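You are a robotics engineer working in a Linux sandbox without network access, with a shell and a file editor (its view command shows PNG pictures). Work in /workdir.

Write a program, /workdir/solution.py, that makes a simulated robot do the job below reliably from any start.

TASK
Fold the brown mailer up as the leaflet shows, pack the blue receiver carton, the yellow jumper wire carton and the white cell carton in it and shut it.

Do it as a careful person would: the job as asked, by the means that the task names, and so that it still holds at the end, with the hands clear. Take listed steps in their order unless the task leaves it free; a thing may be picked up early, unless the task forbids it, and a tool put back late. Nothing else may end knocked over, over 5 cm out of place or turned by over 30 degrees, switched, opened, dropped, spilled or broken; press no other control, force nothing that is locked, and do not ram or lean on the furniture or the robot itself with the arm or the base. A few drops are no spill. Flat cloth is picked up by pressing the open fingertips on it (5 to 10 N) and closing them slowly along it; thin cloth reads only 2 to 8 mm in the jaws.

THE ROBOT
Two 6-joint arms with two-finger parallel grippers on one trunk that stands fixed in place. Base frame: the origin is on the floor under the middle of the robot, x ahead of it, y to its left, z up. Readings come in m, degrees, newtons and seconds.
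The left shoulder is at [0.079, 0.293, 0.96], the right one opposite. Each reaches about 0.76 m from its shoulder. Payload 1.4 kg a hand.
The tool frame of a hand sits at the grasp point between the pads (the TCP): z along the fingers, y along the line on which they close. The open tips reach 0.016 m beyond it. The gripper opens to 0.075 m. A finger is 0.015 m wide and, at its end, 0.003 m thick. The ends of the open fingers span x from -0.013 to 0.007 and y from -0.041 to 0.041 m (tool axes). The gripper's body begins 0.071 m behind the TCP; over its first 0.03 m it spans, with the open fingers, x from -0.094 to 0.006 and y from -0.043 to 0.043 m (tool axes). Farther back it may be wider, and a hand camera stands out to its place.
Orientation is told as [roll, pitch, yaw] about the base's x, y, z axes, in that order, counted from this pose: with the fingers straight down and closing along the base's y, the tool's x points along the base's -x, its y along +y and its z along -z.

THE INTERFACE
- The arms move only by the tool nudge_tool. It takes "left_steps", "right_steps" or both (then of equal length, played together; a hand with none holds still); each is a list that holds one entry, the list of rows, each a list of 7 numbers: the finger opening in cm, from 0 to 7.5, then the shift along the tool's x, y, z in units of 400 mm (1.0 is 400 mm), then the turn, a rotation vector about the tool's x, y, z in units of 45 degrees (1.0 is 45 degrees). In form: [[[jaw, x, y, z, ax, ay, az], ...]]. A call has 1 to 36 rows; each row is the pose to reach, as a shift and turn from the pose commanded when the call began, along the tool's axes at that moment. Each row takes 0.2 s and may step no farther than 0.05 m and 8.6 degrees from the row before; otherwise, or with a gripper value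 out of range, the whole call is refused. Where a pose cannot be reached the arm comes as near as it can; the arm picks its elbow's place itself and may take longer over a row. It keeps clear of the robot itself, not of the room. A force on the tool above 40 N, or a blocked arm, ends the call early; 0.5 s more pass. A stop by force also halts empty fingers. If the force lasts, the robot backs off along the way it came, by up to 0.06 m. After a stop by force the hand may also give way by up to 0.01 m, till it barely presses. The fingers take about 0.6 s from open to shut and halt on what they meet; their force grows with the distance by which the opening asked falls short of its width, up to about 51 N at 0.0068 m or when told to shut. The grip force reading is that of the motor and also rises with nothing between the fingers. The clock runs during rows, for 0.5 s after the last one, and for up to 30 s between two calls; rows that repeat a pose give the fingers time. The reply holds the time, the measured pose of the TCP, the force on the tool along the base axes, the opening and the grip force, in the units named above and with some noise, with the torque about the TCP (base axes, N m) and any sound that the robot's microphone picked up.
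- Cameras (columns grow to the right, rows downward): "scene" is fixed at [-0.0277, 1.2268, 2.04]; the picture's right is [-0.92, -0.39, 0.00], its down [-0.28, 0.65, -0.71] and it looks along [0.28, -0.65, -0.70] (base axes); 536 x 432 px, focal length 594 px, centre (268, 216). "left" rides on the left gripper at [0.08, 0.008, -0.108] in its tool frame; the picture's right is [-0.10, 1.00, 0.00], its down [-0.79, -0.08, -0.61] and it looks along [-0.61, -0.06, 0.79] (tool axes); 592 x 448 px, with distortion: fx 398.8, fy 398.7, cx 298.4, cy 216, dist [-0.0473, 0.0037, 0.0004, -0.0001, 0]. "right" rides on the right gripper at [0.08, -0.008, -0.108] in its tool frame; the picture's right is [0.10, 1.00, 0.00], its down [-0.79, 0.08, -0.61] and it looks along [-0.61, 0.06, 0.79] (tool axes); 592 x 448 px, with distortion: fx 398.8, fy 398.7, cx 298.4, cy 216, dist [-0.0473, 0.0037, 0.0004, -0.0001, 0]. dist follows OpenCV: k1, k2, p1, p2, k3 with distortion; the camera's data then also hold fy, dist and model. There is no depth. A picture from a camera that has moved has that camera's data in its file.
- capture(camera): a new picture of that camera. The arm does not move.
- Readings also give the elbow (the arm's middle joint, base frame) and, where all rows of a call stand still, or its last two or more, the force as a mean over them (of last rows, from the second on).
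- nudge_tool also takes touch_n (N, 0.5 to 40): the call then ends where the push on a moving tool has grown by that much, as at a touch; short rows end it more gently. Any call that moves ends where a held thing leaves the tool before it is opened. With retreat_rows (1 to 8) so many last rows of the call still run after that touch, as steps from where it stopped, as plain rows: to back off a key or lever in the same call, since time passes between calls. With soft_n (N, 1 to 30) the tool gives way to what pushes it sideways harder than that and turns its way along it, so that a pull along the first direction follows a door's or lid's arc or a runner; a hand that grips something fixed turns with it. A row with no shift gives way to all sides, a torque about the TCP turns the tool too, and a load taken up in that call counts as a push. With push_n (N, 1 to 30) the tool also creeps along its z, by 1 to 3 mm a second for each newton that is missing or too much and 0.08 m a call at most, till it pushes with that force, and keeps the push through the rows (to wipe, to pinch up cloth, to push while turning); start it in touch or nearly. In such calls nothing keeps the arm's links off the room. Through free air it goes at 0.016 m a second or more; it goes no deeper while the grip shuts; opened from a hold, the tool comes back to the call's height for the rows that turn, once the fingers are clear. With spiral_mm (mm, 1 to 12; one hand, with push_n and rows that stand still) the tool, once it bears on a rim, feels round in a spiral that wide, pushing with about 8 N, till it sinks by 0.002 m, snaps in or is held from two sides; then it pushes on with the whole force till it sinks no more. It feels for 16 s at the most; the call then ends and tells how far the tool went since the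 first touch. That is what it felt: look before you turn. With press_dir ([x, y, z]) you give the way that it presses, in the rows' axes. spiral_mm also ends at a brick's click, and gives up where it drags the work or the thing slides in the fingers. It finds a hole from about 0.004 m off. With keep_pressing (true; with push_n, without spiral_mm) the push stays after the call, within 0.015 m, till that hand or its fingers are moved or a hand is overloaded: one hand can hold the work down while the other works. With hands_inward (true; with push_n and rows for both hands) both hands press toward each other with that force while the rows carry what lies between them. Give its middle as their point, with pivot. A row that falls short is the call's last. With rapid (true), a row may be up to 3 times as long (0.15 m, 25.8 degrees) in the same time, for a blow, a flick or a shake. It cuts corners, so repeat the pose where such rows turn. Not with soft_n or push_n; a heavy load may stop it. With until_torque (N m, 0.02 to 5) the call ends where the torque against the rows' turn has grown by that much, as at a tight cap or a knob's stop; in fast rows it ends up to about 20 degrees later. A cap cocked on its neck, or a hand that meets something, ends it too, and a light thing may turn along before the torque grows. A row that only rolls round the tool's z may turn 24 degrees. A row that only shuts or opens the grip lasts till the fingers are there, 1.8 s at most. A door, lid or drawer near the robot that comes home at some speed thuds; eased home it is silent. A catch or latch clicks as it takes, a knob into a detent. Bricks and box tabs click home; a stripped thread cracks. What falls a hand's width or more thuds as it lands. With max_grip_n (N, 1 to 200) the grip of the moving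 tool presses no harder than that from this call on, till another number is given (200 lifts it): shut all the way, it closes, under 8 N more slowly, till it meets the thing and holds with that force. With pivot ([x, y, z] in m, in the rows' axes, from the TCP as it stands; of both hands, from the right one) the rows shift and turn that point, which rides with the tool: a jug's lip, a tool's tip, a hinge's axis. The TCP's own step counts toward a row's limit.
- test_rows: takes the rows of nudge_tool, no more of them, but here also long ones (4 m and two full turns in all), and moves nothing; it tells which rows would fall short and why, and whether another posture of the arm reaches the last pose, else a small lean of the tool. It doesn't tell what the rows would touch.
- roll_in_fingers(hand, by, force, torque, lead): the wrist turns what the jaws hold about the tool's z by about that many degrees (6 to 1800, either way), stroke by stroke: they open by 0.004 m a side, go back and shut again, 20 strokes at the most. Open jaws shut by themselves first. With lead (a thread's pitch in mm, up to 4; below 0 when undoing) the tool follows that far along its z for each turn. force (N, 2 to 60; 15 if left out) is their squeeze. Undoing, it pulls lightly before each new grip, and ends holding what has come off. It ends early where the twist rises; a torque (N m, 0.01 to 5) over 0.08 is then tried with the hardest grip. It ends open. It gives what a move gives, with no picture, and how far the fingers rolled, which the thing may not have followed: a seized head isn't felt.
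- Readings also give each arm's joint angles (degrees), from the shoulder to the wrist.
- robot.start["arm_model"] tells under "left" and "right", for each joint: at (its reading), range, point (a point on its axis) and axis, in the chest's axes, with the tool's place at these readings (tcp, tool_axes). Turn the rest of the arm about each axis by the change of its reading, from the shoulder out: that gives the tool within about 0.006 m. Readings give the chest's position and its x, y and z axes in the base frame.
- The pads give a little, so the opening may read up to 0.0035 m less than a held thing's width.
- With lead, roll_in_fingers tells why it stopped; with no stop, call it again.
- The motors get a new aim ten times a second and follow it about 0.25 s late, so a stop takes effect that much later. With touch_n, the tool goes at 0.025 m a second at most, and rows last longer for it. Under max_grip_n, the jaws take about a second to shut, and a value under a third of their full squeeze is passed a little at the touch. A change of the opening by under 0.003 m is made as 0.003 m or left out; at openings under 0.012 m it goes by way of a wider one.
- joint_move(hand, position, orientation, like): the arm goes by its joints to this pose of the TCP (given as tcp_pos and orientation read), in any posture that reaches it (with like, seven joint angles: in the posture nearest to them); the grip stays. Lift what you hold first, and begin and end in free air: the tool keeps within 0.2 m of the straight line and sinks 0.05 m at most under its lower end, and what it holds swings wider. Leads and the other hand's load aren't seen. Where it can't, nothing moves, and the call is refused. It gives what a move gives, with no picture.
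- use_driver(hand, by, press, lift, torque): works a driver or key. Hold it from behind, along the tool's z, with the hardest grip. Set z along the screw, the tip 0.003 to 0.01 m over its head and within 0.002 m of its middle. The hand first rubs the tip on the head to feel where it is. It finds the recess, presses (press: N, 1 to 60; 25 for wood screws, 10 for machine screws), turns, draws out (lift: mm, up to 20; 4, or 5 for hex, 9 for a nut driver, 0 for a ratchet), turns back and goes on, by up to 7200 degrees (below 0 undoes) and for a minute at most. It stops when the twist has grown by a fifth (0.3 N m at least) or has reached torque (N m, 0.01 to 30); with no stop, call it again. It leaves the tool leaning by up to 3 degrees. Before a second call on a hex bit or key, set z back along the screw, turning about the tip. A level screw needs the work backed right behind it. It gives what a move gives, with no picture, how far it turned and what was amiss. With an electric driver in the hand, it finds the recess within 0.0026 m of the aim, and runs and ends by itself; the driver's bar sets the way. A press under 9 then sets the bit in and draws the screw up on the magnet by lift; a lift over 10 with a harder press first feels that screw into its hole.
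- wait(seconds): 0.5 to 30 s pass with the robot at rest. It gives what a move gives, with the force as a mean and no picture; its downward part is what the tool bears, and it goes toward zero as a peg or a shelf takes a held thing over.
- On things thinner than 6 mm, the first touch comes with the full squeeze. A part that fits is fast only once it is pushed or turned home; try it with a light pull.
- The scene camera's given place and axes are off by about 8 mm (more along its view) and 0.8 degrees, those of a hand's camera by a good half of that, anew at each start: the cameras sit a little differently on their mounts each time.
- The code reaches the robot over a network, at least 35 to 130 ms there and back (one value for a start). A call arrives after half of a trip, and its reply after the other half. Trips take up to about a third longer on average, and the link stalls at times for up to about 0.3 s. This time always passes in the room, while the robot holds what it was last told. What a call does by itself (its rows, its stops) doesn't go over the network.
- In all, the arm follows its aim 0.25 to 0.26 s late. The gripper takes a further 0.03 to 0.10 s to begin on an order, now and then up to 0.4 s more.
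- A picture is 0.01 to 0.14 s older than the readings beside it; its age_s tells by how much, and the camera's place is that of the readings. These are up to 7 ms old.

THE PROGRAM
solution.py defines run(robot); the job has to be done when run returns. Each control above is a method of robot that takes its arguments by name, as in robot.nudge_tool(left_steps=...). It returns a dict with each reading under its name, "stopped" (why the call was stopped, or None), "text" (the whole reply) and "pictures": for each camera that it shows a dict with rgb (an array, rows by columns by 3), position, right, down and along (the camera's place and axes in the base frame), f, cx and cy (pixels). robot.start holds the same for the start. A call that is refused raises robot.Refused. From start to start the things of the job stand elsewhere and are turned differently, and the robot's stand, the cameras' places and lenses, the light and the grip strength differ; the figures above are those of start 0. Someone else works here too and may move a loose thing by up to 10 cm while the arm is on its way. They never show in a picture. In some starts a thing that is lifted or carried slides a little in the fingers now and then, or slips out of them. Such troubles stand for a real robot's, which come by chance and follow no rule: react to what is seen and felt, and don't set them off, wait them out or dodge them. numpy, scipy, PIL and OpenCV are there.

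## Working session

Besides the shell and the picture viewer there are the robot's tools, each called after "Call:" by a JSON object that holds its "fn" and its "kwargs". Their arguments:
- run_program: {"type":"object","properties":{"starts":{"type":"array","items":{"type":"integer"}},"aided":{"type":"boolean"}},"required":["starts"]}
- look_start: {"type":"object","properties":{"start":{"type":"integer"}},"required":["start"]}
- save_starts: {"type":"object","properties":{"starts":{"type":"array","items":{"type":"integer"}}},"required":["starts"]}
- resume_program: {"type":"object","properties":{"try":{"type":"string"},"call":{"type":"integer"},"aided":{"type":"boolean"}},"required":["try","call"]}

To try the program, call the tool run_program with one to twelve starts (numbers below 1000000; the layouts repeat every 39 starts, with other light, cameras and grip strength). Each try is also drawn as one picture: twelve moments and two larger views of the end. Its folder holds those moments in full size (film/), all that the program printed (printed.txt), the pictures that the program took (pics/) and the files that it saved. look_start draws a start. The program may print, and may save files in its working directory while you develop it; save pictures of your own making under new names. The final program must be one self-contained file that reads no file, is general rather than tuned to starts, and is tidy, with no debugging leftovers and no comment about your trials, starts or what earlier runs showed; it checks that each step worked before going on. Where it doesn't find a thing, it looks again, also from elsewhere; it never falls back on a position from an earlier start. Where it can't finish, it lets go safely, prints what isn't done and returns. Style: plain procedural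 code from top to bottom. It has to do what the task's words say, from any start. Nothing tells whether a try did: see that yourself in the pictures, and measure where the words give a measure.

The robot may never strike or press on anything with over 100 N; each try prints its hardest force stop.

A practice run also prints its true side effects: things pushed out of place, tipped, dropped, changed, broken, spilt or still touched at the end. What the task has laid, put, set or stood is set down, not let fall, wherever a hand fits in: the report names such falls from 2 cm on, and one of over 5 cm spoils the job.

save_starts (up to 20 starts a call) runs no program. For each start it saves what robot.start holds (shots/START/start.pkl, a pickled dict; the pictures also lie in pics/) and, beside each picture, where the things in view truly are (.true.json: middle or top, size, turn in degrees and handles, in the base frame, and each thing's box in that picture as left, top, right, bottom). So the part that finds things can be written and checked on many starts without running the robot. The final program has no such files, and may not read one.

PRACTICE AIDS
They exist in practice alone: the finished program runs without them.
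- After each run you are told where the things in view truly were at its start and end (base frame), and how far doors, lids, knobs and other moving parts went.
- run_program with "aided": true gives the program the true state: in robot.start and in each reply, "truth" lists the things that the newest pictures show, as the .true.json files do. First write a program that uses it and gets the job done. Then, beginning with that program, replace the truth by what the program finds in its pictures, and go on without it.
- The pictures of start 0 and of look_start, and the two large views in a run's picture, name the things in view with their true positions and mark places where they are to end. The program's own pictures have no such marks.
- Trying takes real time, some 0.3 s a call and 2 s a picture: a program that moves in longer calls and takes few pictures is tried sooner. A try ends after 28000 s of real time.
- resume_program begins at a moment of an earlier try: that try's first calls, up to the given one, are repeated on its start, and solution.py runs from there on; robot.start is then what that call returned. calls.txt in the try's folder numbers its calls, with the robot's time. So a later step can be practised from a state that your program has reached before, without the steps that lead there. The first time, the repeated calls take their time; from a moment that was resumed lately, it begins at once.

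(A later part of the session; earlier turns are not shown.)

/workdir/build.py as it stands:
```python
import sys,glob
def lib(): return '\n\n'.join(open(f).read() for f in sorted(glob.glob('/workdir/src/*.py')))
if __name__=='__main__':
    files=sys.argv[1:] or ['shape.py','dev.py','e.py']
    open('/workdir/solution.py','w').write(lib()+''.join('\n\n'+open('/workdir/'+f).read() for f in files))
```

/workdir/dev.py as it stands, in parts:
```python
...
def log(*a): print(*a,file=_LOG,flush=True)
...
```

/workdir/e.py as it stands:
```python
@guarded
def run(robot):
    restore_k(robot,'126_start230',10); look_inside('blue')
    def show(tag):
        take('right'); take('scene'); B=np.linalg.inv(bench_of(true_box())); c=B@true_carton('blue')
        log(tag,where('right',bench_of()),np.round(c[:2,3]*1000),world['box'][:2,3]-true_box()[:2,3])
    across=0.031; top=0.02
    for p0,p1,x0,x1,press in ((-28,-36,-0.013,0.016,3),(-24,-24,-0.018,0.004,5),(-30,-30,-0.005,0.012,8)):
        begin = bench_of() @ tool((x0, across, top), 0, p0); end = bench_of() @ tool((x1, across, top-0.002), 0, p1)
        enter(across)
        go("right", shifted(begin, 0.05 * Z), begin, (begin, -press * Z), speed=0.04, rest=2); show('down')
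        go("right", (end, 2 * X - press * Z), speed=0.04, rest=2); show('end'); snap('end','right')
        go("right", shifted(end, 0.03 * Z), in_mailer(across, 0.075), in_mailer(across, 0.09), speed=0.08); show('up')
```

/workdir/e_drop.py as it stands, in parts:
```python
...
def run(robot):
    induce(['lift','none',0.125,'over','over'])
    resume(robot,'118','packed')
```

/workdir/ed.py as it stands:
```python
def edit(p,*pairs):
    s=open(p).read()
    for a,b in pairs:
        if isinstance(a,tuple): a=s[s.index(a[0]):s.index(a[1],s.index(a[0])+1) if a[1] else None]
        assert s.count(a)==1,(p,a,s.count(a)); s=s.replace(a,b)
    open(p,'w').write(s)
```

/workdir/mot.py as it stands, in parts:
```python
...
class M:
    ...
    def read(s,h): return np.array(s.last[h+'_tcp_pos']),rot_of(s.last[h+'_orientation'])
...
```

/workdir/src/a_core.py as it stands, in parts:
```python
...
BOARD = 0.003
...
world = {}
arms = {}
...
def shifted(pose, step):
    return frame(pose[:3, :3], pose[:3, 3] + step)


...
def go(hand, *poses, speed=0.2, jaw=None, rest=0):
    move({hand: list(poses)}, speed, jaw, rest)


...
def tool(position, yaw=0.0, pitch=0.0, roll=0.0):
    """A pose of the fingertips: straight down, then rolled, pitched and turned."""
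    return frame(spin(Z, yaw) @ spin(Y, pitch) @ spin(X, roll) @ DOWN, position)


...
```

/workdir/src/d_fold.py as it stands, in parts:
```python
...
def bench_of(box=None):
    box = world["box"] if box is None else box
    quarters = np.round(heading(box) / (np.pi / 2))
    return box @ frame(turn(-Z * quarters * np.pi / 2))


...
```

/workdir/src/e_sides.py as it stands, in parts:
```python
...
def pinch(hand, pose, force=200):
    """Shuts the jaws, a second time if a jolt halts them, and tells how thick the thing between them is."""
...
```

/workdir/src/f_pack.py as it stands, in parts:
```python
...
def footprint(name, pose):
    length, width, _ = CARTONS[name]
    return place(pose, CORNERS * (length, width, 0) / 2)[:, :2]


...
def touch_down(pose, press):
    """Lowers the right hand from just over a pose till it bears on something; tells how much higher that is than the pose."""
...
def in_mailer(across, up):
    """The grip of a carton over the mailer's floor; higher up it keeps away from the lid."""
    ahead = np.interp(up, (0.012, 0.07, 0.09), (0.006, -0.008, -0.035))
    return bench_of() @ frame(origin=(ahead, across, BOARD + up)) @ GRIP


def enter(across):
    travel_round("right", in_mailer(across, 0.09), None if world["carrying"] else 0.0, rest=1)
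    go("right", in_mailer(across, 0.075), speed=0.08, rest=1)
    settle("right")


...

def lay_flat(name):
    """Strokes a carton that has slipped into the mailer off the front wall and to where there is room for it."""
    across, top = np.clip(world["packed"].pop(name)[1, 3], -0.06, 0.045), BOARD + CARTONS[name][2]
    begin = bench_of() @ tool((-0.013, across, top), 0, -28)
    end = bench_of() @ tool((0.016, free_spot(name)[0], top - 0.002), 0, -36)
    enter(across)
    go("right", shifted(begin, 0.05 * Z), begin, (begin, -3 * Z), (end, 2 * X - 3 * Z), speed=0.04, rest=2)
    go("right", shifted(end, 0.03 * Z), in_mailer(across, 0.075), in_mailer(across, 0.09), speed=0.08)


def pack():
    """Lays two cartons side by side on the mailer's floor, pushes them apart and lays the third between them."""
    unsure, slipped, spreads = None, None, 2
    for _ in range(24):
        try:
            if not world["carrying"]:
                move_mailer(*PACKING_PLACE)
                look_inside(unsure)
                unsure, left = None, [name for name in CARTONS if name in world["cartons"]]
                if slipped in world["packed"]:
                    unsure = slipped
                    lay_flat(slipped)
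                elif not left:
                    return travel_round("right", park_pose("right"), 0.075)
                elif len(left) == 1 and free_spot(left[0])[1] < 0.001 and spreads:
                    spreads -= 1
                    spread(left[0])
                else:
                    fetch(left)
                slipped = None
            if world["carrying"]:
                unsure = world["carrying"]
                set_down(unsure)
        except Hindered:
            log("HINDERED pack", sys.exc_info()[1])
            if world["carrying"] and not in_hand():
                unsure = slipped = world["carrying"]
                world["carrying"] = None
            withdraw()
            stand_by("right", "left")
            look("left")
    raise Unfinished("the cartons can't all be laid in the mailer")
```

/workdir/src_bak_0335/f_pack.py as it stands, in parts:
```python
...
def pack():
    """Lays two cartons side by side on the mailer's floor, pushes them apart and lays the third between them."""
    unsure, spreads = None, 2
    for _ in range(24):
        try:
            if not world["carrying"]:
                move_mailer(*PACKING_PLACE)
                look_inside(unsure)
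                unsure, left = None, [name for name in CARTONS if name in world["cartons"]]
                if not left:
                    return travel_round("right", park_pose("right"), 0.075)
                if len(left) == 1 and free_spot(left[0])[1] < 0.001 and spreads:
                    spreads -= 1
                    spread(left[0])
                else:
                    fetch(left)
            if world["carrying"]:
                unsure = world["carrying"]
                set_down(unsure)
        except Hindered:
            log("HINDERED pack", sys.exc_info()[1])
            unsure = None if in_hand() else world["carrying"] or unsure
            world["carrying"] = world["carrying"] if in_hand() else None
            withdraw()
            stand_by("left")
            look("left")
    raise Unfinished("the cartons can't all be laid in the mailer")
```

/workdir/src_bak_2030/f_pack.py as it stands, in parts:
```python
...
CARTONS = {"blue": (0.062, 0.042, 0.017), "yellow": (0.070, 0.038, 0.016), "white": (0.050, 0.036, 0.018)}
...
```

```bash
cd /workdir && grep -vE "^  fit|^  carton|^carton|^look" runs/127_start230/log.txt | cut -c1-190
```

```text
restored 522
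    blue [-18.  32.] -180 0.751 0 est [-17.  30.] -1 age 0
down r at [-12.8  29.3  22.8] goal [-13.  31.  20.] dq [-0.2  2.9  1.3 -0.6 -1.2 -0.5] F [0.2, 1.2, 7.3] [-17.  32.] [ 0.0012 -0.0006]
end r at [22.3 31.5 24.6] goal [16. 31. 18.] dq [-0.7  1.8  1.8 -1.5  1.2 -0.8] F [0.2, 4.2, 5.9] [-16.  31.] [-0.031  -0.0041]
end bw=89 fw=89 lfe=90 liw=90 low=90 lwt=89 rbe=90 riw=98 row=90 rwt=81 | [0.481, 0.077, 0.741] -92.0 t0
up r at [-37.1  32.3  96.3] goal [-36.  31. 100.] dq [ 0.3 -2.4  1.5  1.   1.3  1. ] F [6.2, 7.7, -1.4] [-16.  31.] [-0.031  -0.0041]
down r at [-15.5  30.6  21.6] goal [-18.  31.  20.] dq [-0.1  3.7  1.3  0.6 -1.6  0.2] F [-3.4, -4.8, 10.0] [-16.  32.] [-0.012  -0.0048]
end r at [ 6.  32.1 22.3] goal [ 4. 31. 18.] dq [-0.8  3.6 -0.7  0.9  0.1 -0.9] F [-9.0, -9.2, 5.1] [-16.  32.] [-0.0307 -0.0075]
end bw=90 fw=89 lfe=90 liw=90 low=90 lwt=89 ld=-1 rbe=90 riw=98 row=90 rwt=81 | [0.481, 0.08, 0.741] -92.0 t0
up r at [-38.1  29.4  94.4] goal [-36.  31. 100.] dq [ 0.3 -2.5  1.5  0.5  1.1  1.3] F [6.2, 9.5, -1.1] [-15.  32.] [-0.0289 -0.0079]
down r at [-1.9 32.7 21.3] goal [-5. 31. 20.] dq [-0.2  4.2  3.1  1.6 -2.4 -0.7] F [2.8, 5.3, 13.8] [-15.  32.] [-0.0207 -0.0073]
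end r at [ 0.8 31.1 21.3] goal [12. 31. 18.] dq [-1.4  4.8  0.4 -0.2  0.2 -0.6] F [-10.5, -9.2, 11.1] [-15.  32.] [-0.0207 -0.0073]
end bw=90 fw=89 lfe=90 liw=90 low=90 lwt=89 rbe=90 riw=98 row=90 rwt=81 | [0.471, 0.08, 0.741] -92.0 t0
up r at [-37.7  32.   95.6] goal [-36.  31. 100.] dq [ 0.2 -2.4  1.3  1.1  0.9  1. ] F [5.8, 8.1, -0.9] [-14.  32.] [-0.0229 -0.0062]
```

```bash
cd /workdir && python3 - <<'EOF'
from ed import edit
edit('src/f_pack.py',
(('def lay_flat(name):','def pack():'),'''def front_end(name):
    return footprint(name, world["packed"][name])[:, 0].min()


def move_back(name):
    """Moves a carton in the mailer out of the tuck's way; one that leans on the front wall is stroked flat."""
    _, width, height = CARTONS[name]
    across, ahead = np.clip(world["packed"][name][1, 3], -0.06, 0.05), bench_of()[:3, 0]
    enter(across)
    if front_end(name) < -0.057:
        begin, end = (bench_of() @ tool((x, across, BOARD + height), 0, pitch) for x, pitch in ((-0.013, -28), (0.012, -35)))
        go("right", shifted(begin, 0.05 * Z), begin, (begin, -3 * Z), (end, -3 * Z), speed=0.04, rest=2)
    else:
        begin = shifted(in_mailer(across, 0), -0.007 * ahead)
        go("right", in_mailer(across, 0.06), jaw=width + 0.009, rest=2)
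        begin = shifted(begin, (touch_down(begin, 2) + 0.002) * Z)
        end = shifted(begin, 0.015 * ahead)
        if abs(pinch("right", begin, 20) - width) < 0.005:
            go("right", shifted(begin, 0.005 * Z), shifted(end, 0.005 * Z), end, speed=0.03, rest=2)
        log("back", name, world["reply"]["right_grip_width"])
        go("right", arms["right"]["goal"], jaw=world["reply"]["right_grip_width"] + 0.006, rest=3)
    go("right", shifted(arms["right"]["goal"], 0.03 * Z), in_mailer(across, 0.075), in_mailer(across, 0.09), speed=0.08)


'''),
('''    unsure, slipped, spreads = None, None, 2
    for _ in range(24):''','''    unsure, spreads = None, 2
    for _ in range(30):'''),
('''                if slipped in world["packed"]:
                    unsure = slipped
                    lay_flat(slipped)
''','''                if any(front_end(name) < -0.046 for name in world["packed"]):
                    move_back(min(world["packed"], key=front_end))
'''),
('''                slipped = None
''',''),
('''                unsure = slipped = world["carrying"]
                world["carrying"] = None
''','''                unsure, world["carrying"] = world["carrying"], None
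'''))
s=open('e_drop.py').read().replace("['lift','none',0.125,'over','over']","['over','over','over']").replace("'118','packed'","'118','parked'")
open('e.py','w').write(s)
EOF
python3 build.py; for f in runs/117*/log.txt runs/118*/log.txt runs/120*/log.txt; do grep -E '^    (blue|yellow|white).*est' $f | sed 's/^ *\(.\).*est \[ *\([-0-9]*\)\..*\] \([-0-9]*\).*/\1 \2 \3/'; done | awk '{L=($1=="b")?31:($1=="y")?35:25; a=($3<0)?-$3:$3; printf "%d\n", $2-L-a*0.35}' | sort -n | head -5 | tr '\n' ' '
```

```text
-40 -39 -39 -39 -39 
```

Call:
{"fn": "resume_program", "kwargs": {"try": "118_start230", "call": 449, "aided": true}}

```text
start 230: the program ran to its end; ended at 1811 s after 399 calls; force stops 0; side effects: spare gps was dropped, not set down; spare cells was dropped, not set down; blue receiver carton was let fall 7 cm into its place; white cell carton was let fall 7 cm into its place; picture: runs/128_start230/film.png
truly, at the start (base frame, m): brown mailer middle [0.348, 0.152, 0.741], turned -116.0 degrees; blue receiver carton middle [0.457, -0.095, 0.748], turned 84.0 degrees; brown mailer inside top [0.352, 0.15, 0.743], turned -116.0 degrees; yellow jumper wire carton middle [0.317, -0.097, 0.748], turned 73.0 degrees; white cell carton middle [0.314, -0.166, 0.749], turned 109.0 degrees; brown mailer front wall middle [0.272, 0.189, 0.741], turned to 0.0 degrees (shut 90.0, open 0.0); brown mailer left outer wall middle [0.402, 0.262, 0.741], turned to -0.0 degrees (shut 90.0, open 0.0); brown mailer back wall middle [0.425, 0.114, 0.741], turned to -0.0 degrees (shut 90.0, open 0.0); brown mailer left front ear middle [0.321, 0.288, 0.741], turned to -0.0 degrees (shut 90.0, open 0.0); brown mailer right inner wall middle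 [0.265, -0.021, 0.741], turned to 0.0 degrees (shut 90.0, open 0.0); brown mailer left back ear middle [0.472, 0.215, 0.741], turned to 0.0 degrees (shut 90.0, open 0.0); brown mailer left wall top middle [0.417, 0.293, 0.741], turned to 0.0 degrees (shut 90.0, open 0.0); brown mailer right wall top middle [0.28, 0.01, 0.741], turned to 0.0 degrees (shut 90.0, open 0.0); brown mailer right outer wall middle [0.295, 0.041, 0.741], turned to -0.0 degrees (shut 90.0, open 0.0); brown mailer left inner wall middle [0.432, 0.324, 0.741], turned to 0.0 degrees (shut 90.0, open 0.0); brown mailer right front ear middle [0.224, 0.088, 0.741], turned to -0.0 degrees (shut 90.0, open 0.0)
truly, at the end (base frame, m): brown mailer left wall top middle [0.438, 0.239, 0.804], turned to 92.8 degrees (shut 90.0, open 0.0); brown mailer left outer wall middle [0.438, 0.242, 0.773], turned to 89.6 degrees (shut 90.0, open 0.0); brown mailer left lid wing middle [0.439, 0.229, 0.779], turned to 92.7 degrees (shut 90.0, open 0.0); brown mailer front wall middle [0.386, 0.149, 0.773], turned to 89.4 degrees (shut 90.0, open 0.0); brown mailer tuck flap middle [0.389, 0.149, 0.772], turned to 88.2 degrees (shut 90.0, open 0.0); brown mailer lid middle [0.441, 0.151, 0.802], turned to 91.4 degrees (shut 90.0, open 0.0); brown mailer back wall middle [0.494, 0.153, 0.773], turned to 91.0 degrees (shut 90.0, open 0.0); brown mailer right wall top middle [0.443, 0.063, 0.805], turned to 83.1 degrees (shut 90.0, open 0.0); steel parts dish middle [0.03, -0.62, 0.781], turned 180.0 degrees; brown mailer right inner wall middle [0.443, 0.067, 0.774], turned to 96.9 degrees (shut 90.0, open 0.0); brown mailer right outer wall middle [0.444, 0.06, 0.773], turned to 89.6 degrees (shut 90.0, open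 0.0)
truly, parts that move: brown mailer front wall turns from 90 (shut) to 0 (open) degrees: 0 at the start, 0 to 91.2 on the way, 89.4 at the end; brown mailer left outer wall turns from 90 (shut) to 0 (open) degrees: -0 at the start, -0 to 90.4 on the way, 89.6 at the end; brown mailer back wall turns from 90 (shut) to 0 (open) degrees: -0 at the start, -0 to 91.2 on the way, 91 at the end; brown mailer left front ear turns from 90 (shut) to 0 (open) degrees: -0 at the start, -0 to 89.5 on the way, 89.5 at the end; brown mailer right inner wall turns from 90 (shut) to 0 (open) degrees: 0 at the start, 0 to 98.5 on the way, 96.9 at the end; brown mailer left back ear turns from 90 (shut) to 0 (open) degrees: 0 at the start, 0 to 90 on the way, 89.5 at the end; brown mailer left wall top turns from 90 (shut) to 0 (open) degrees: 0 at the start, 0 to 94.1 on the way, 92.8 at the end; brown mailer right wall top turns from 90 (shut) to 0 (open) degrees: 0 at the start, 0 to 83.2 on the way, 83.1 at the end
```

```bash
cd /workdir && grep -vE "^  fit|^    [lr] at|^  carton|^carton|^look|^drop |^down|^plan|^drag" runs/128_start230/log.txt | cut -c1-90 | uniq | head -48
```

```text
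restored 449 0.2
touch -0.9
picked blue 0.041
DROPPED over blue [0.401 0.1   0.823]
HINDERED pack the held thing left the tool
    blue [-19.  32.] -179 0.751 0 est [-21.  30.] 0 age 0
touch -2.7
back blue 0.041
    blue [-3. 32.] -180 0.751 0 est [-5. 30.] -1 age 0
touch -2.6
    blue [-3. 32.] -180 0.751 0 est [-5. 31.] -1 age 0
touch -0.7
picked yellow 0.0374
DROPPED over yellow [0.405 0.041 0.828]
HINDERED pack the held thing left the tool
    blue [-3. 32.] -180 0.751 0 est [-5. 30.] -1 age 0
    yellow [-16. -39.] -180 0.751 0 est [-19. -39.] -1 age 0
touch -3.6
back yellow 0.0378
    blue [-4. 33.] -180 0.751 0 est [-5. 30.] 0 age 0
    yellow [ -2. -33.] -179 0.751 0 est [ -4. -35.] 1 age 0
    blue [-4. 44.] -175 0.751 0 est [-6. 43.] 6 age 0
    yellow [ -4. -45.] 176 0.751 0 est [ -5. -46.] -4 age 0
touch -1.5
    blue [-4. 44.] -175 0.751 0 est [-6. 43.] 6 age 0
    yellow [ -4. -45.] 176 0.751 0 est [ -5. -46.] -4 age 0
touch -0.6
picked white 0.0355
DROPPED over white [0.41  0.069 0.828]
HINDERED pack the held thing left the tool
    blue [-4. 44.] -175 0.751 0 est [-6. 44.] 3 age 0
    yellow [ -4. -45.] 176 0.751 0 est [ -5. -45.] -5 age 0
    white [-17.  -1.] -180 0.752 0 est [-19.  -2.] 0 age 0
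CK packed 685
flap fw=89 lbe=90 liw=90 low=90 lwt=89 ld=-4 rbe=90 riw=98 rlwg=154 row=90 rwt=81 | [0.437
flap fw=88 lbe=90 liw=90 llwg=155 low=90 lwt=89 ld=-4 rbe=90 riw=98 row=90 rwt=81 | [0.438
CK wings 767
tuck pinched 0.0021
tuck bw=89 fw=89 lbe=90 liw=86 llwg=93 low=90 lwt=94 ld=2 riw=98 rlwg=94 rwt=81 tf=93 | [0
CK tuck 798
l38 bw=91 fw=90 llwg=93 lwt=93 ld=25 rbe=90 riw=98 rlwg=94 row=90 rwt=81 tf=120 | [0.441, 
l55 bw=91 fw=90 llwg=93 lwt=93 ld=45 rbe=90 riw=98 rlwg=94 row=90 rwt=81 tf=125 | [0.441, 
l59 bw=91 fw=90 llwg=93 lwt=93 ld=50 rbe=90 riw=98 rlwg=94 row=90 rwt=81 tf=124 | [0.441, 
l63 bw=91 fw=90 llwg=93 lwt=93 ld=58 rbe=90 riw=98 rlwg=94 row=90 rwt=81 tf=124 | [0.441, 
pressed bw=91 fw=89 liw=86 llwg=93 lwt=93 ld=91 rbe=90 riw=98 rlwg=94 row=90 rwt=82 tf=88 
CK shut 846
CK parked 848
```

```bash
cd /workdir && cp -r src src_bak_0600 && python3 final.py && wc -l solution.py && python3 -c "import ast;ast.parse(open('solution.py').read())" && cat final.py && sed -n 1,420p solution.py
```

```text
2265 solution.py
import re,build
s=build.lib()
s=re.sub(r'^ *(log|mark|fine|checkpoint|trace|cartons|found_box)\(.*\n','',s,flags=re.M)
open('/workdir/solution.py','w').write(s)
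import re
from contextlib import suppress
from functools import lru_cache
from itertools import permutations

import numpy as np
import cv2
from scipy.ndimage import map_coordinates
from scipy.optimize import least_squares
from scipy.spatial import ConvexHull
from scipy.spatial.distance import cdist
from scipy.spatial.transform import Rotation

HANDS = ("left", "right")
SIDE = {"left": -1, "right": 1}
TABLE = 0.740
BOARD = 0.003
TIP = np.array([0.0, 0.0, 0.016])
DOWN = np.diag([-1.0, 1.0, -1.0])
JOINTS = [0, 1, 3, 4, 5, 6]
STIFFNESS = np.array([80.0, 80.0, 80.0, 10.0, 10.0, 10.0])
FRICTION = np.radians([0.44, 1.47, 1.08, 1.28, 1.07, 1.02])
SAG = np.radians([0.0, -0.18, -0.18, 0.0, 0.0, 0.0])
X, Y, Z = np.eye(3)
GRIPPER_BODY = np.array([(x, y, z) for x in (-0.094, 0.008) for y in (-0.045, 0.045) for z in (-0.075, -0.107)])
GRIPPER_CAMERA = np.array([(x, y, z) for x in (0.072, 0.104) for y in (-0.022, 0.022) for z in (-0.12, -0.152)])

world = {}
arms = {}


class Unfinished(Exception):
    """A step that could not be done."""


class Hindered(Exception):
    """A move that ended before its goal."""


# ---------------------------------------------------------------- geometry

def turn(vector):
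    """The rotation matrix of a rotation vector."""
    return cv2.Rodrigues(np.asarray(vector, float))[0]


def spin(axis, degrees):
    return turn(np.asarray(axis, float) * np.radians(degrees))


def turn_of(matrix):
    return Rotation.from_matrix(matrix).as_rotvec()


def unit(vector):
    vector = np.asarray(vector, float)
    return vector / np.linalg.norm(vector, axis=-1, keepdims=True)


def frame(axes=np.eye(3), origin=(0, 0, 0)):
    result = np.eye(4)
    result[:3, :3] = axes
    result[:3, 3] = origin
    return result


def place(pose, points):
    return np.asarray(points, float) @ pose[:3, :3].T + pose[:3, 3]


def flat_frame(x, y, angle, z=TABLE):
    return frame(turn(Z * angle), (x, y, z))


def heading(pose):
    return np.arctan2(pose[1, 0], pose[0, 0])


def wrap(angle):
    return (angle + np.pi) % (2 * np.pi) - np.pi


def blend(a, b, share):
    step = turn_of(b[:3, :3] @ a[:3, :3].T)
    return frame(turn(step * share) @ a[:3, :3], a[:3, 3] + share * (b[:3, 3] - a[:3, 3]))


def gap(a, b):
    """Distance in m and angle in degrees between two poses."""
    return (np.linalg.norm(a[:3, 3] - b[:3, 3]),
            np.degrees(np.linalg.norm(turn_of(a[:3, :3] @ b[:3, :3].T))))


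def shifted(pose, step):
    return frame(pose[:3, :3], pose[:3, 3] + step)


# -------------------------------------------------------------- kinematics

def chain(hand, q):
    """A point and the direction of each joint's axis, and the pose of the fingertips, at the joint angles q."""
    arm = arms[hand]
    axes, origin = np.eye(3), arm["shift"]
    points, lines = np.empty((6, 3)), np.empty((6, 3))
    for i in range(6):
        point, line = arm["point"][i], arm["axis"][i]
        points[i], lines[i] = axes @ point + origin, axes @ line
        axes = axes @ turn(line * (q[i] - arm["at"][i]))
        origin = points[i] - axes @ point
    return points, lines, frame(axes, origin) @ arm["home"]


def forward(hand, q):
    return chain(hand, q)[2]


def jacobian_at(hand, q):
    points, lines, pose = chain(hand, q)
    return np.vstack([np.cross(lines, pose[:3, 3] - points).T, lines.T])


def inverse(hand, pose, q):
    """Joint angles near q for a pose of the fingertips, and by how much they miss it."""
    low, high = arms[hand]["range"].T
    weight = np.array([1, 1, 1, 0.1, 0.1, 0.1])
    q = np.array(q, float)
    for _ in range(40):
        now = forward(hand, q)
        error = weight * np.r_[pose[:3, 3] - now[:3, 3], turn_of(pose[:3, :3] @ now[:3, :3].T)]
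        if np.linalg.norm(error) < 1e-5:
            break
        jacobian = jacobian_at(hand, q) * weight[:, None]
        push = jacobian.T @ error
        jacobian[:, ((q <= low) & (push < 0)) | ((q >= high) & (push > 0))] = 0
        step = jacobian.T @ np.linalg.solve(jacobian @ jacobian.T + 1e-5 * np.eye(6), error)
        if np.abs(step).max() < 1e-6:
            break
        q = np.clip(q + step * min(1, 0.3 / np.abs(step).max()), low, high)
    return q, np.linalg.norm(error)


def read_pose(hand):
    reply = world["reply"]
    axes = Rotation.from_euler("xyz", reply[hand + "_orientation"], degrees=True).as_matrix() @ DOWN
    return frame(axes, reply[hand + "_tcp_pos"] + axes @ TIP + arms[hand]["shift"])


def read_joints(hand):
    q = np.radians(np.array(world["reply"][hand + "_joint angles"])[JOINTS])
    return inverse(hand, read_pose(hand), q)[0]


def true_pose(hand):
    """Where the fingertips are, by the readings and the calibration."""
    return forward(hand, read_joints(hand) + arms[hand]["offset"])


def set_up(robot):
    world.update(robot=robot, reply=robot.start, clicks=0, carrying=None, holder=None, creased=[], rolled=[],
                 cartons={}, packed={}, floor=0.0, angles={}, views=[], blanks=[], done=[])
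    chest = np.array([0.0, 0.0, round(robot.start["chest position"][2], 3)])
    for hand in HANDS:
        model = robot.start["arm_model"][hand]
        axes = Rotation.from_matrix(np.array(model["tool_axes"]).T).as_matrix()
        arms[hand] = arm = {
            "at": np.radians(np.array(model["at"])[JOINTS]),
            "range": np.radians(np.array(model["range"])[JOINTS]),
            "point": np.array(model["point"])[JOINTS] + chest,
            "axis": unit(np.array(model["axis"])[JOINTS]),
            "home": frame(axes, model["tcp"] + chest + axes @ TIP),
            "offset": np.zeros(6),
            "shift": np.zeros(3),
            "lead": np.zeros(6),
            "force": np.zeros(6),
            "jaw": 0.075,
            "mount": camera_mount(hand),
        }
        arm["q"] = read_joints(hand)
        arm["goal"] = arm["sent"] = forward(hand, arm["q"])


def camera_mount(hand):
    """The nominal pose of a hand's camera in the frame of the fingertips."""
    side = SIDE[hand]
    right, along = unit([0.1 * side, 1.0, 0.0]), unit([-0.6094, 0.0609 * side, 0.7905])
    axes = Rotation.from_matrix(np.array([right, np.cross(along, right), along]).T).as_matrix()
    return frame(axes, np.array([0.08, -0.008 * side, -0.108]) - TIP)


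# ------------------------------------------------------------------ motion

def ask(control, **arguments):
    """Calls one of the robot's controls and counts the clicks that were heard."""
    reply = getattr(world["robot"], control)(**arguments)
    world["clicks"] += reply["text"].count("click")
    return reply


def play(aims, **options):
    """One call of rows (commanded pose, opening) for each moving hand; tells what cut it short, if anything."""
    to_tcp, steps = frame(origin=-TIP), {}
    for hand, rows in aims.items():
        back = np.linalg.inv(arms[hand]["sent"] @ to_tcp)
        steps[hand + "_steps"] = [[]]
        for pose, jaw in rows[:36]:
            step = back @ pose @ to_tcp
            row = np.r_[100 * jaw, step[:3, 3] / 0.4, turn_of(step[:3, :3]) / np.radians(45)]
            steps[hand + "_steps"][0].append(row.tolist())
            arms[hand]["sent"], arms[hand]["jaw"] = pose, jaw
    reply = world["reply"] = ask("nudge_tool", **steps, **options)
    return reply["stopped"] or ("a pose was out of reach" if "out of reach" in reply["text"] else "")


def send(aims, **options):
    """Plays any number of rows. A stop also unloads the resting hand, which then gets its command again."""
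    while any(aims.values()):
        aims, played = within_steps(aims), 36
        trouble = play(aims, **options)
        if trouble:
            resting = {hand: [(arms[hand]["sent"], arms[hand]["jaw"])] for hand in HANDS if hand not in aims}
            for _ in range(3):
                if all([adopt_pose(hand) for hand in HANDS]):
                    break
            if resting and play(within_steps(resting)) or "left the tool" not in trouble or world["carrying"]:
                for hand in aims:
                    synchronise(hand)
                raise Hindered(trouble)
            played = max(1, int((re.findall(r"row (\d+)", trouble) or [1])[0]) - 1)
        aims = {hand: rows[played:] for hand, rows in aims.items()}


def adopt_pose(hand):
    """Makes the pose that the arm is commanded to known, by a joint move to where it stands; tells whether that ran through."""
    pose = arms[hand]["sent"] = forward(hand, read_joints(hand))
    angles = Rotation.from_matrix(pose[:3, :3] @ DOWN).as_euler("xyz", degrees=True)
    position = place(pose, -TIP) - arms[hand]["shift"]
    try:
        world["reply"] = ask("joint_move", hand=hand, position=position.tolist(), orientation=angles.tolist(),
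                             like=world["reply"][hand + "_joint angles"])
    except world["robot"].Refused:
        return True
    return not world["reply"]["stopped"]


def synchronise(hand):
    """Gives up the arm's goal for the pose in which it stands."""
    arm = arms[hand]
    arm.update(q=read_joints(hand) + arm["offset"], lead=np.zeros(6), force=np.zeros(6))
    arm["goal"] = forward(hand, arm["q"])
    adopt_pose(hand)


def command(hand):
    """The pose to ask for, so that the soft joints come to rest at their goal and bear the wanted force."""
    arm = arms[hand]
    low, high = arm["range"].T
    strain = jacobian_at(hand, arm["q"]).T @ arm["force"] / STIFFNESS
    q = arm["q"] - arm["offset"] + arm["lead"] + SAG + strain
    return forward(hand, np.clip(q, low + 0.002, high - 0.002))


def plan(hand, stops, speed, jaw):
    """Rows through poses or (pose, force or wrench) pairs, with a lead on each joint that makes up for its friction."""
    arm = arms[hand]
    rows = []
    for stop in stops:
        pose, force = stop if isinstance(stop, tuple) else (stop, np.zeros(3))
        force = np.r_[force, np.zeros(6 - len(force))]
        begin, before = arm["goal"], arm["force"]
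        distance, angle = gap(begin, pose)
        count = int(np.ceil(max(1, distance / (0.2 * speed) - 0.01, angle / 5.5, np.linalg.norm(force - before) / 3)))
        for share in np.arange(1, count + 1) / count:
            q = inverse(hand, blend(begin, pose, share), arm["q"])[0]
            limit = np.maximum(FRICTION, np.abs(arm["lead"]))
            arm["lead"] = np.clip(arm["lead"] + 8 * (q - arm["q"]), -limit, limit)
            if np.abs(q - arm["q"]).max() > 1e-3:
                arm["lead"] = np.clip(arm["lead"], -FRICTION, FRICTION)
            arm["q"], arm["force"] = q, before + share * (force - before)
            rows.append((command(hand), jaw))
        arm["goal"] = pose
    return rows


def within_steps(aims):
    """Splits rows, for all hands alike, wherever one would step too far."""
    result = {hand: [] for hand in aims}
    last = {hand: arms[hand]["sent"] for hand in aims}
    for row in zip(*aims.values()):
        now = dict(zip(aims, row))
        parts = max(int(np.ceil((np.array(gap(last[hand], now[hand][0])) / (0.045, 8.0)).max())) for hand in aims)
        parts = max(parts, 1)
        for hand, (pose, jaw) in now.items():
            result[hand] += [(blend(last[hand], pose, (k + 1) / parts), jaw) for k in range(parts)]
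            last[hand] = pose
    return result


def move(paths, speed=0.15, jaw=None, rest=0, **options):
    """Takes the fingertips of one hand or both through lists of poses."""
    aims = {}
    for hand, poses in paths.items():
        opening = jaw.get(hand) if isinstance(jaw, dict) else jaw
        rows = plan(hand, poses, speed, arms[hand]["jaw"] if opening is None else opening)
        aims[hand] = rows
    count = max(len(rows) for rows in aims.values()) + rest
    send({hand: rows + rows[-1:] * (count - len(rows)) for hand, rows in aims.items()}, **options)


def go(hand, *poses, speed=0.2, jaw=None, rest=0):
    move({hand: list(poses)}, speed, jaw, rest)


def settle(*hands, within=0.0012):
    """Corrects what friction has left of a move through free air."""
    for _ in range(4):
        aims = {}
        for hand in hands:
            arm = arms[hand]
            if gap(true_pose(hand), forward(hand, arm["q"]))[0] < within:
                continue
            error = arm["q"] - arm["offset"] - read_joints(hand)
            held = (arm["lead"] + error) * np.sign(error)
            fresh = np.sign(error) * np.maximum(held, 0.85 * FRICTION)
            arm["lead"] = np.where(np.abs(error) > np.radians(0.1), fresh, arm["lead"] * 0.8)
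            aims[hand] = [(command(hand), arm["jaw"])] * 3
        if not aims:
            return
        send(aims)


def tool(position, yaw=0.0, pitch=0.0, roll=0.0):
    """A pose of the fingertips: straight down, then rolled, pitched and turned."""
    return frame(spin(Z, yaw) @ spin(Y, pitch) @ spin(X, roll) @ DOWN, position)


def bearing(hand, point):
    base = arms[hand]["point"][0]
    return np.degrees(np.arctan2(point[1] - base[1], point[0] - base[0]))


def solve(hand, pose, margin=3.0):
    """Joint angles for a pose that keep clear of the joints' limits, or None."""
    low, high = arms[hand]["range"].T
    for twist in (0.0, 1.5, -1.5):
        q, miss = inverse(hand, pose, np.array([np.radians(bearing(hand, pose[:3, 3])), 0.6, 1.6, 0.9, 1.57, twist]))
        if miss < 1e-4 and np.minimum(q - low, high - q).min() > np.radians(margin):
            return q
    return None


def fits(hand, pose, margin=8.0):
    """Whether the arm reaches a pose with room to spare and the gripper stays clear of the robot's own shelf."""
    corners = place(pose, np.vstack([GRIPPER_BODY, GRIPPER_CAMERA]))
    return bool(np.all((corners[:, 0] > 0.18) | (corners[:, 2] > 0.9) & (corners[:, 0] > 0.13))) and solve(hand, pose, margin) is not None


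def can_press(hand, pose):
    """Whether a pose fits, with the elbow bent enough to bear a load."""
    return fits(hand, pose) and solve(hand, pose)[2] > np.radians(42)


def joint_path(hand, begin, pose):
    """Poses from the joint angles begin to a pose, each joint turning evenly, no lower than the straight line."""
    end = solve(hand, pose, 0.5)
    if end is None:
        raise Hindered("a pose was out of reach")
    shares = np.linspace(0, 1, 2 + int(np.abs(end - begin).max() / 0.1))[1:]
    poses = [forward(hand, begin + (end - begin) * share) for share in shares]
    for stop, share in zip(poses, shares):
        stop[2, 3] = max(stop[2, 3], forward(hand, begin)[2, 3] * (1 - share) + pose[2, 3] * share)
    return poses


def follow(hand, path, speed, jaw, rest):
    """A move through free air. Where the arm ends far from its goal, it gets its command anew."""
    go(hand, *path, speed=speed, jaw=jaw, rest=rest)
    arm = arms[hand]
    if np.abs(read_joints(hand) + arm["offset"] - arm["q"]).max() > np.radians(2.5):
        row = arm["sent"], arm["jaw"]
        adopt_pose(hand)
        send({hand: [row] * 3})


def travel(hand, pose, jaw=None, rest=0):
    follow(hand, joint_path(hand, arms[hand]["q"], pose), 0.25, jaw, rest)


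# -------------------------------------------------------------- the mailer
# Its frame: the middle of the base's underside, x to the right wall, y to the lid. Each panel is told as it
# lies in the flat blank: the panel it hangs on, the way that leads away from that, the crease's distance
# from the middle, and its corners in mm. Panels that come in pairs end in "+" and "-".

def both_halves(half):
    return half + [(-x, y) for x, y in half[::-1]]


def make_panels():
    middle = {
        "base": (None, Y, 0, both_halves([(90.9, -54), (90.9, 54)])),
        "front": ("base", -Y, 54, both_halves([(0, -106.6), (7, -109.6), (10, -116.6), (87.3, -116.6), (87.3, -54)])),
        "back": ("base", Y, 54, both_halves([(87.3, 54), (87.3, 117.2)])),
        "lid": ("back", Y, 117.2, both_halves([(79.3, 117.2), (79.3, 222)])),
        "tuck": ("lid", Y, 222, both_halves([(76, 222), (76, 265), (71, 277), (60, 281.5)]))}
    paired = {
        "front ear": ("front", 87.3, [(87.3, -114.8), (111, -113.5), (135.6, -100), (135.6, -61), (132, -58), (87.3, -58)]),
        "back ear": ("back", 87.3, [(87.3, 58), (132, 58), (135.6, 61), (135.6, 100), (111, 113.5), (87.3, 114.8)]),
        "wing": ("lid", 79.3, [(79.3, 118), (90, 120), (101, 125.5), (111, 133), (122, 146), (133, 164), (133, 196),
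                               (79.3, 216)]),
        "outer": ("base", 90.9, [(90.9, -55.5), (153.9, -55.5), (153.9, 55.5), (90.9, 55.5)]),
        "top": ("outer", 153.9, [(153.9, -52.3), (160.6, -52.3), (160.6, 52.3), (153.9, 52.3)]),
        "inner": ("top", 160.6, [(160.6, -52), (220.3, -48.3), (220.3, 48.3), (160.6, 52)])}
    panels = {name: (parent, way, crease / 1000, np.array(corners) / 1000)
              for name, (parent, way, crease, corners) in middle.items()}
    for sign, side in (("+", 1), ("-", -1)):
        for name, (parent, crease, corners) in paired.items():
            panels[name + sign] = (parent + sign if parent in paired else parent, side * X, crease / 1000,
                                   np.array(corners[::side]) * (side, 1) / 1000)
    return panels
```

```bash
cd /workdir && cat > lint.py <<'EOF'
import ast,re,collections,builtins
s=open('solution.py').read()
t=ast.parse(s)
top=set()
for n in t.body:
    if isinstance(n,(ast.FunctionDef,ast.ClassDef)): top.add(n.name)
    elif isinstance(n,ast.Assign):
        for x in n.targets:
            for y in ast.walk(x):
                if isinstance(y,ast.Name): top.add(y.id)
    elif isinstance(n,(ast.Import,ast.ImportFrom)):
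        for a in n.names: top.add((a.asname or a.name).split('.')[0])
loads=collections.Counter(n.id for n in ast.walk(t) if isinstance(n,ast.Name) and isinstance(n.ctx,ast.Load))
print('unused top',[n for n in top if not loads[n] and n!='run'])
names=[n.name for n in t.body if isinstance(n,ast.FunctionDef)]
print('dups',[n for n,c in collections.Counter(names).items() if c>1])
import symtable
def walk(tb,path):
    for sy in tb.get_symbols():
        n=sy.get_name()
        if tb.get_type()=='function':
            if sy.is_global() and n not in top and not hasattr(builtins,n): print('UNDEF',path,n)
    for c in tb.get_children(): walk(c,path+'.'+c.get_name())
walk(symtable.symtable(s,'s','exec'),'')
for f in ast.walk(t):
    if isinstance(f,ast.FunctionDef):
        st={n.id for n in ast.walk(f) if isinstance(n,ast.Name) and isinstance(n.ctx,ast.Store)}|{a.arg for a in f.args.args}
        ld={n.id for n in ast.walk(f) if isinstance(n,ast.Name) and isinstance(n.ctx,ast.Load)}
        u=st-ld-{'_'}
        if u: print('unused in',f.name,u)
        sh=(st&set(names))
        if sh: print('   shadows in',f.name,sh)
# defaults never passed
calls=collections.defaultdict(list)
for n in ast.walk(t):
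    if isinstance(n,ast.Call) and isinstance(n.func,ast.Name): calls[n.func.id].append(n)
for f in t.body:
    if isinstance(f,ast.FunctionDef):
        a=f.args.args; d=f.args.defaults
        for i,x in enumerate(a[len(a)-len(d):],len(a)-len(d)):
            if not any(len(c.args)>i or any(isinstance(z,ast.Starred) for z in c.args) or any(k.arg==x.arg or k.arg is None for k in c.keywords) for c in calls[f.name]): print('never passed',f.name,x.arg)
        for x in f.args.kwonlyargs:
            if not any(any(k.arg==x.arg or k.arg is None for k in c.keywords) for c in calls[f.name]): print('never passed kw',f.name,x.arg)
print('long',[(i+1,len(l)) for i,l in enumerate(s.split('\n')) if len(l)>130])
print([ (i+1,l) for i,l in enumerate(s.split('\n')) if re.search(r'\bprint\(|\bopen\(|pickle|truth|TODO|sys\.',l)])
EOF
python3 lint.py
```

```text
unused top []
dups []
   shadows in inverse {'push'}
   shadows in find_edges {'across'}
   shadows in fit_camera {'across'}
   shadows in edge_profiles {'across'}
   shadows in fit_mailer {'spread', 'across'}
   shadows in travel_round {'across'}
   shadows in in_mailer {'across'}
   shadows in enter {'across'}
   shadows in free_spot {'across'}
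   shadows in set_down {'across'}
   shadows in spread {'across'}
   shadows in move_back {'across'}
   shadows in room {'across'}
never passed kw settle within
never passed bench_of box
never passed hold_down high
never passed stroke press
never passed beside jaw
never passed leave distance
never passed on_corner radius
long [(354, 138), (497, 134), (687, 132), (919, 136), (1395, 135), (2116, 131)]
[(2263, '            print(f"Stopped: {trouble}. Not done: " + "; ".join(name for name, _ in JOB[number:]) + ".")'), (2265, '    print("The mailer is folded, packed and shut.")')]
```

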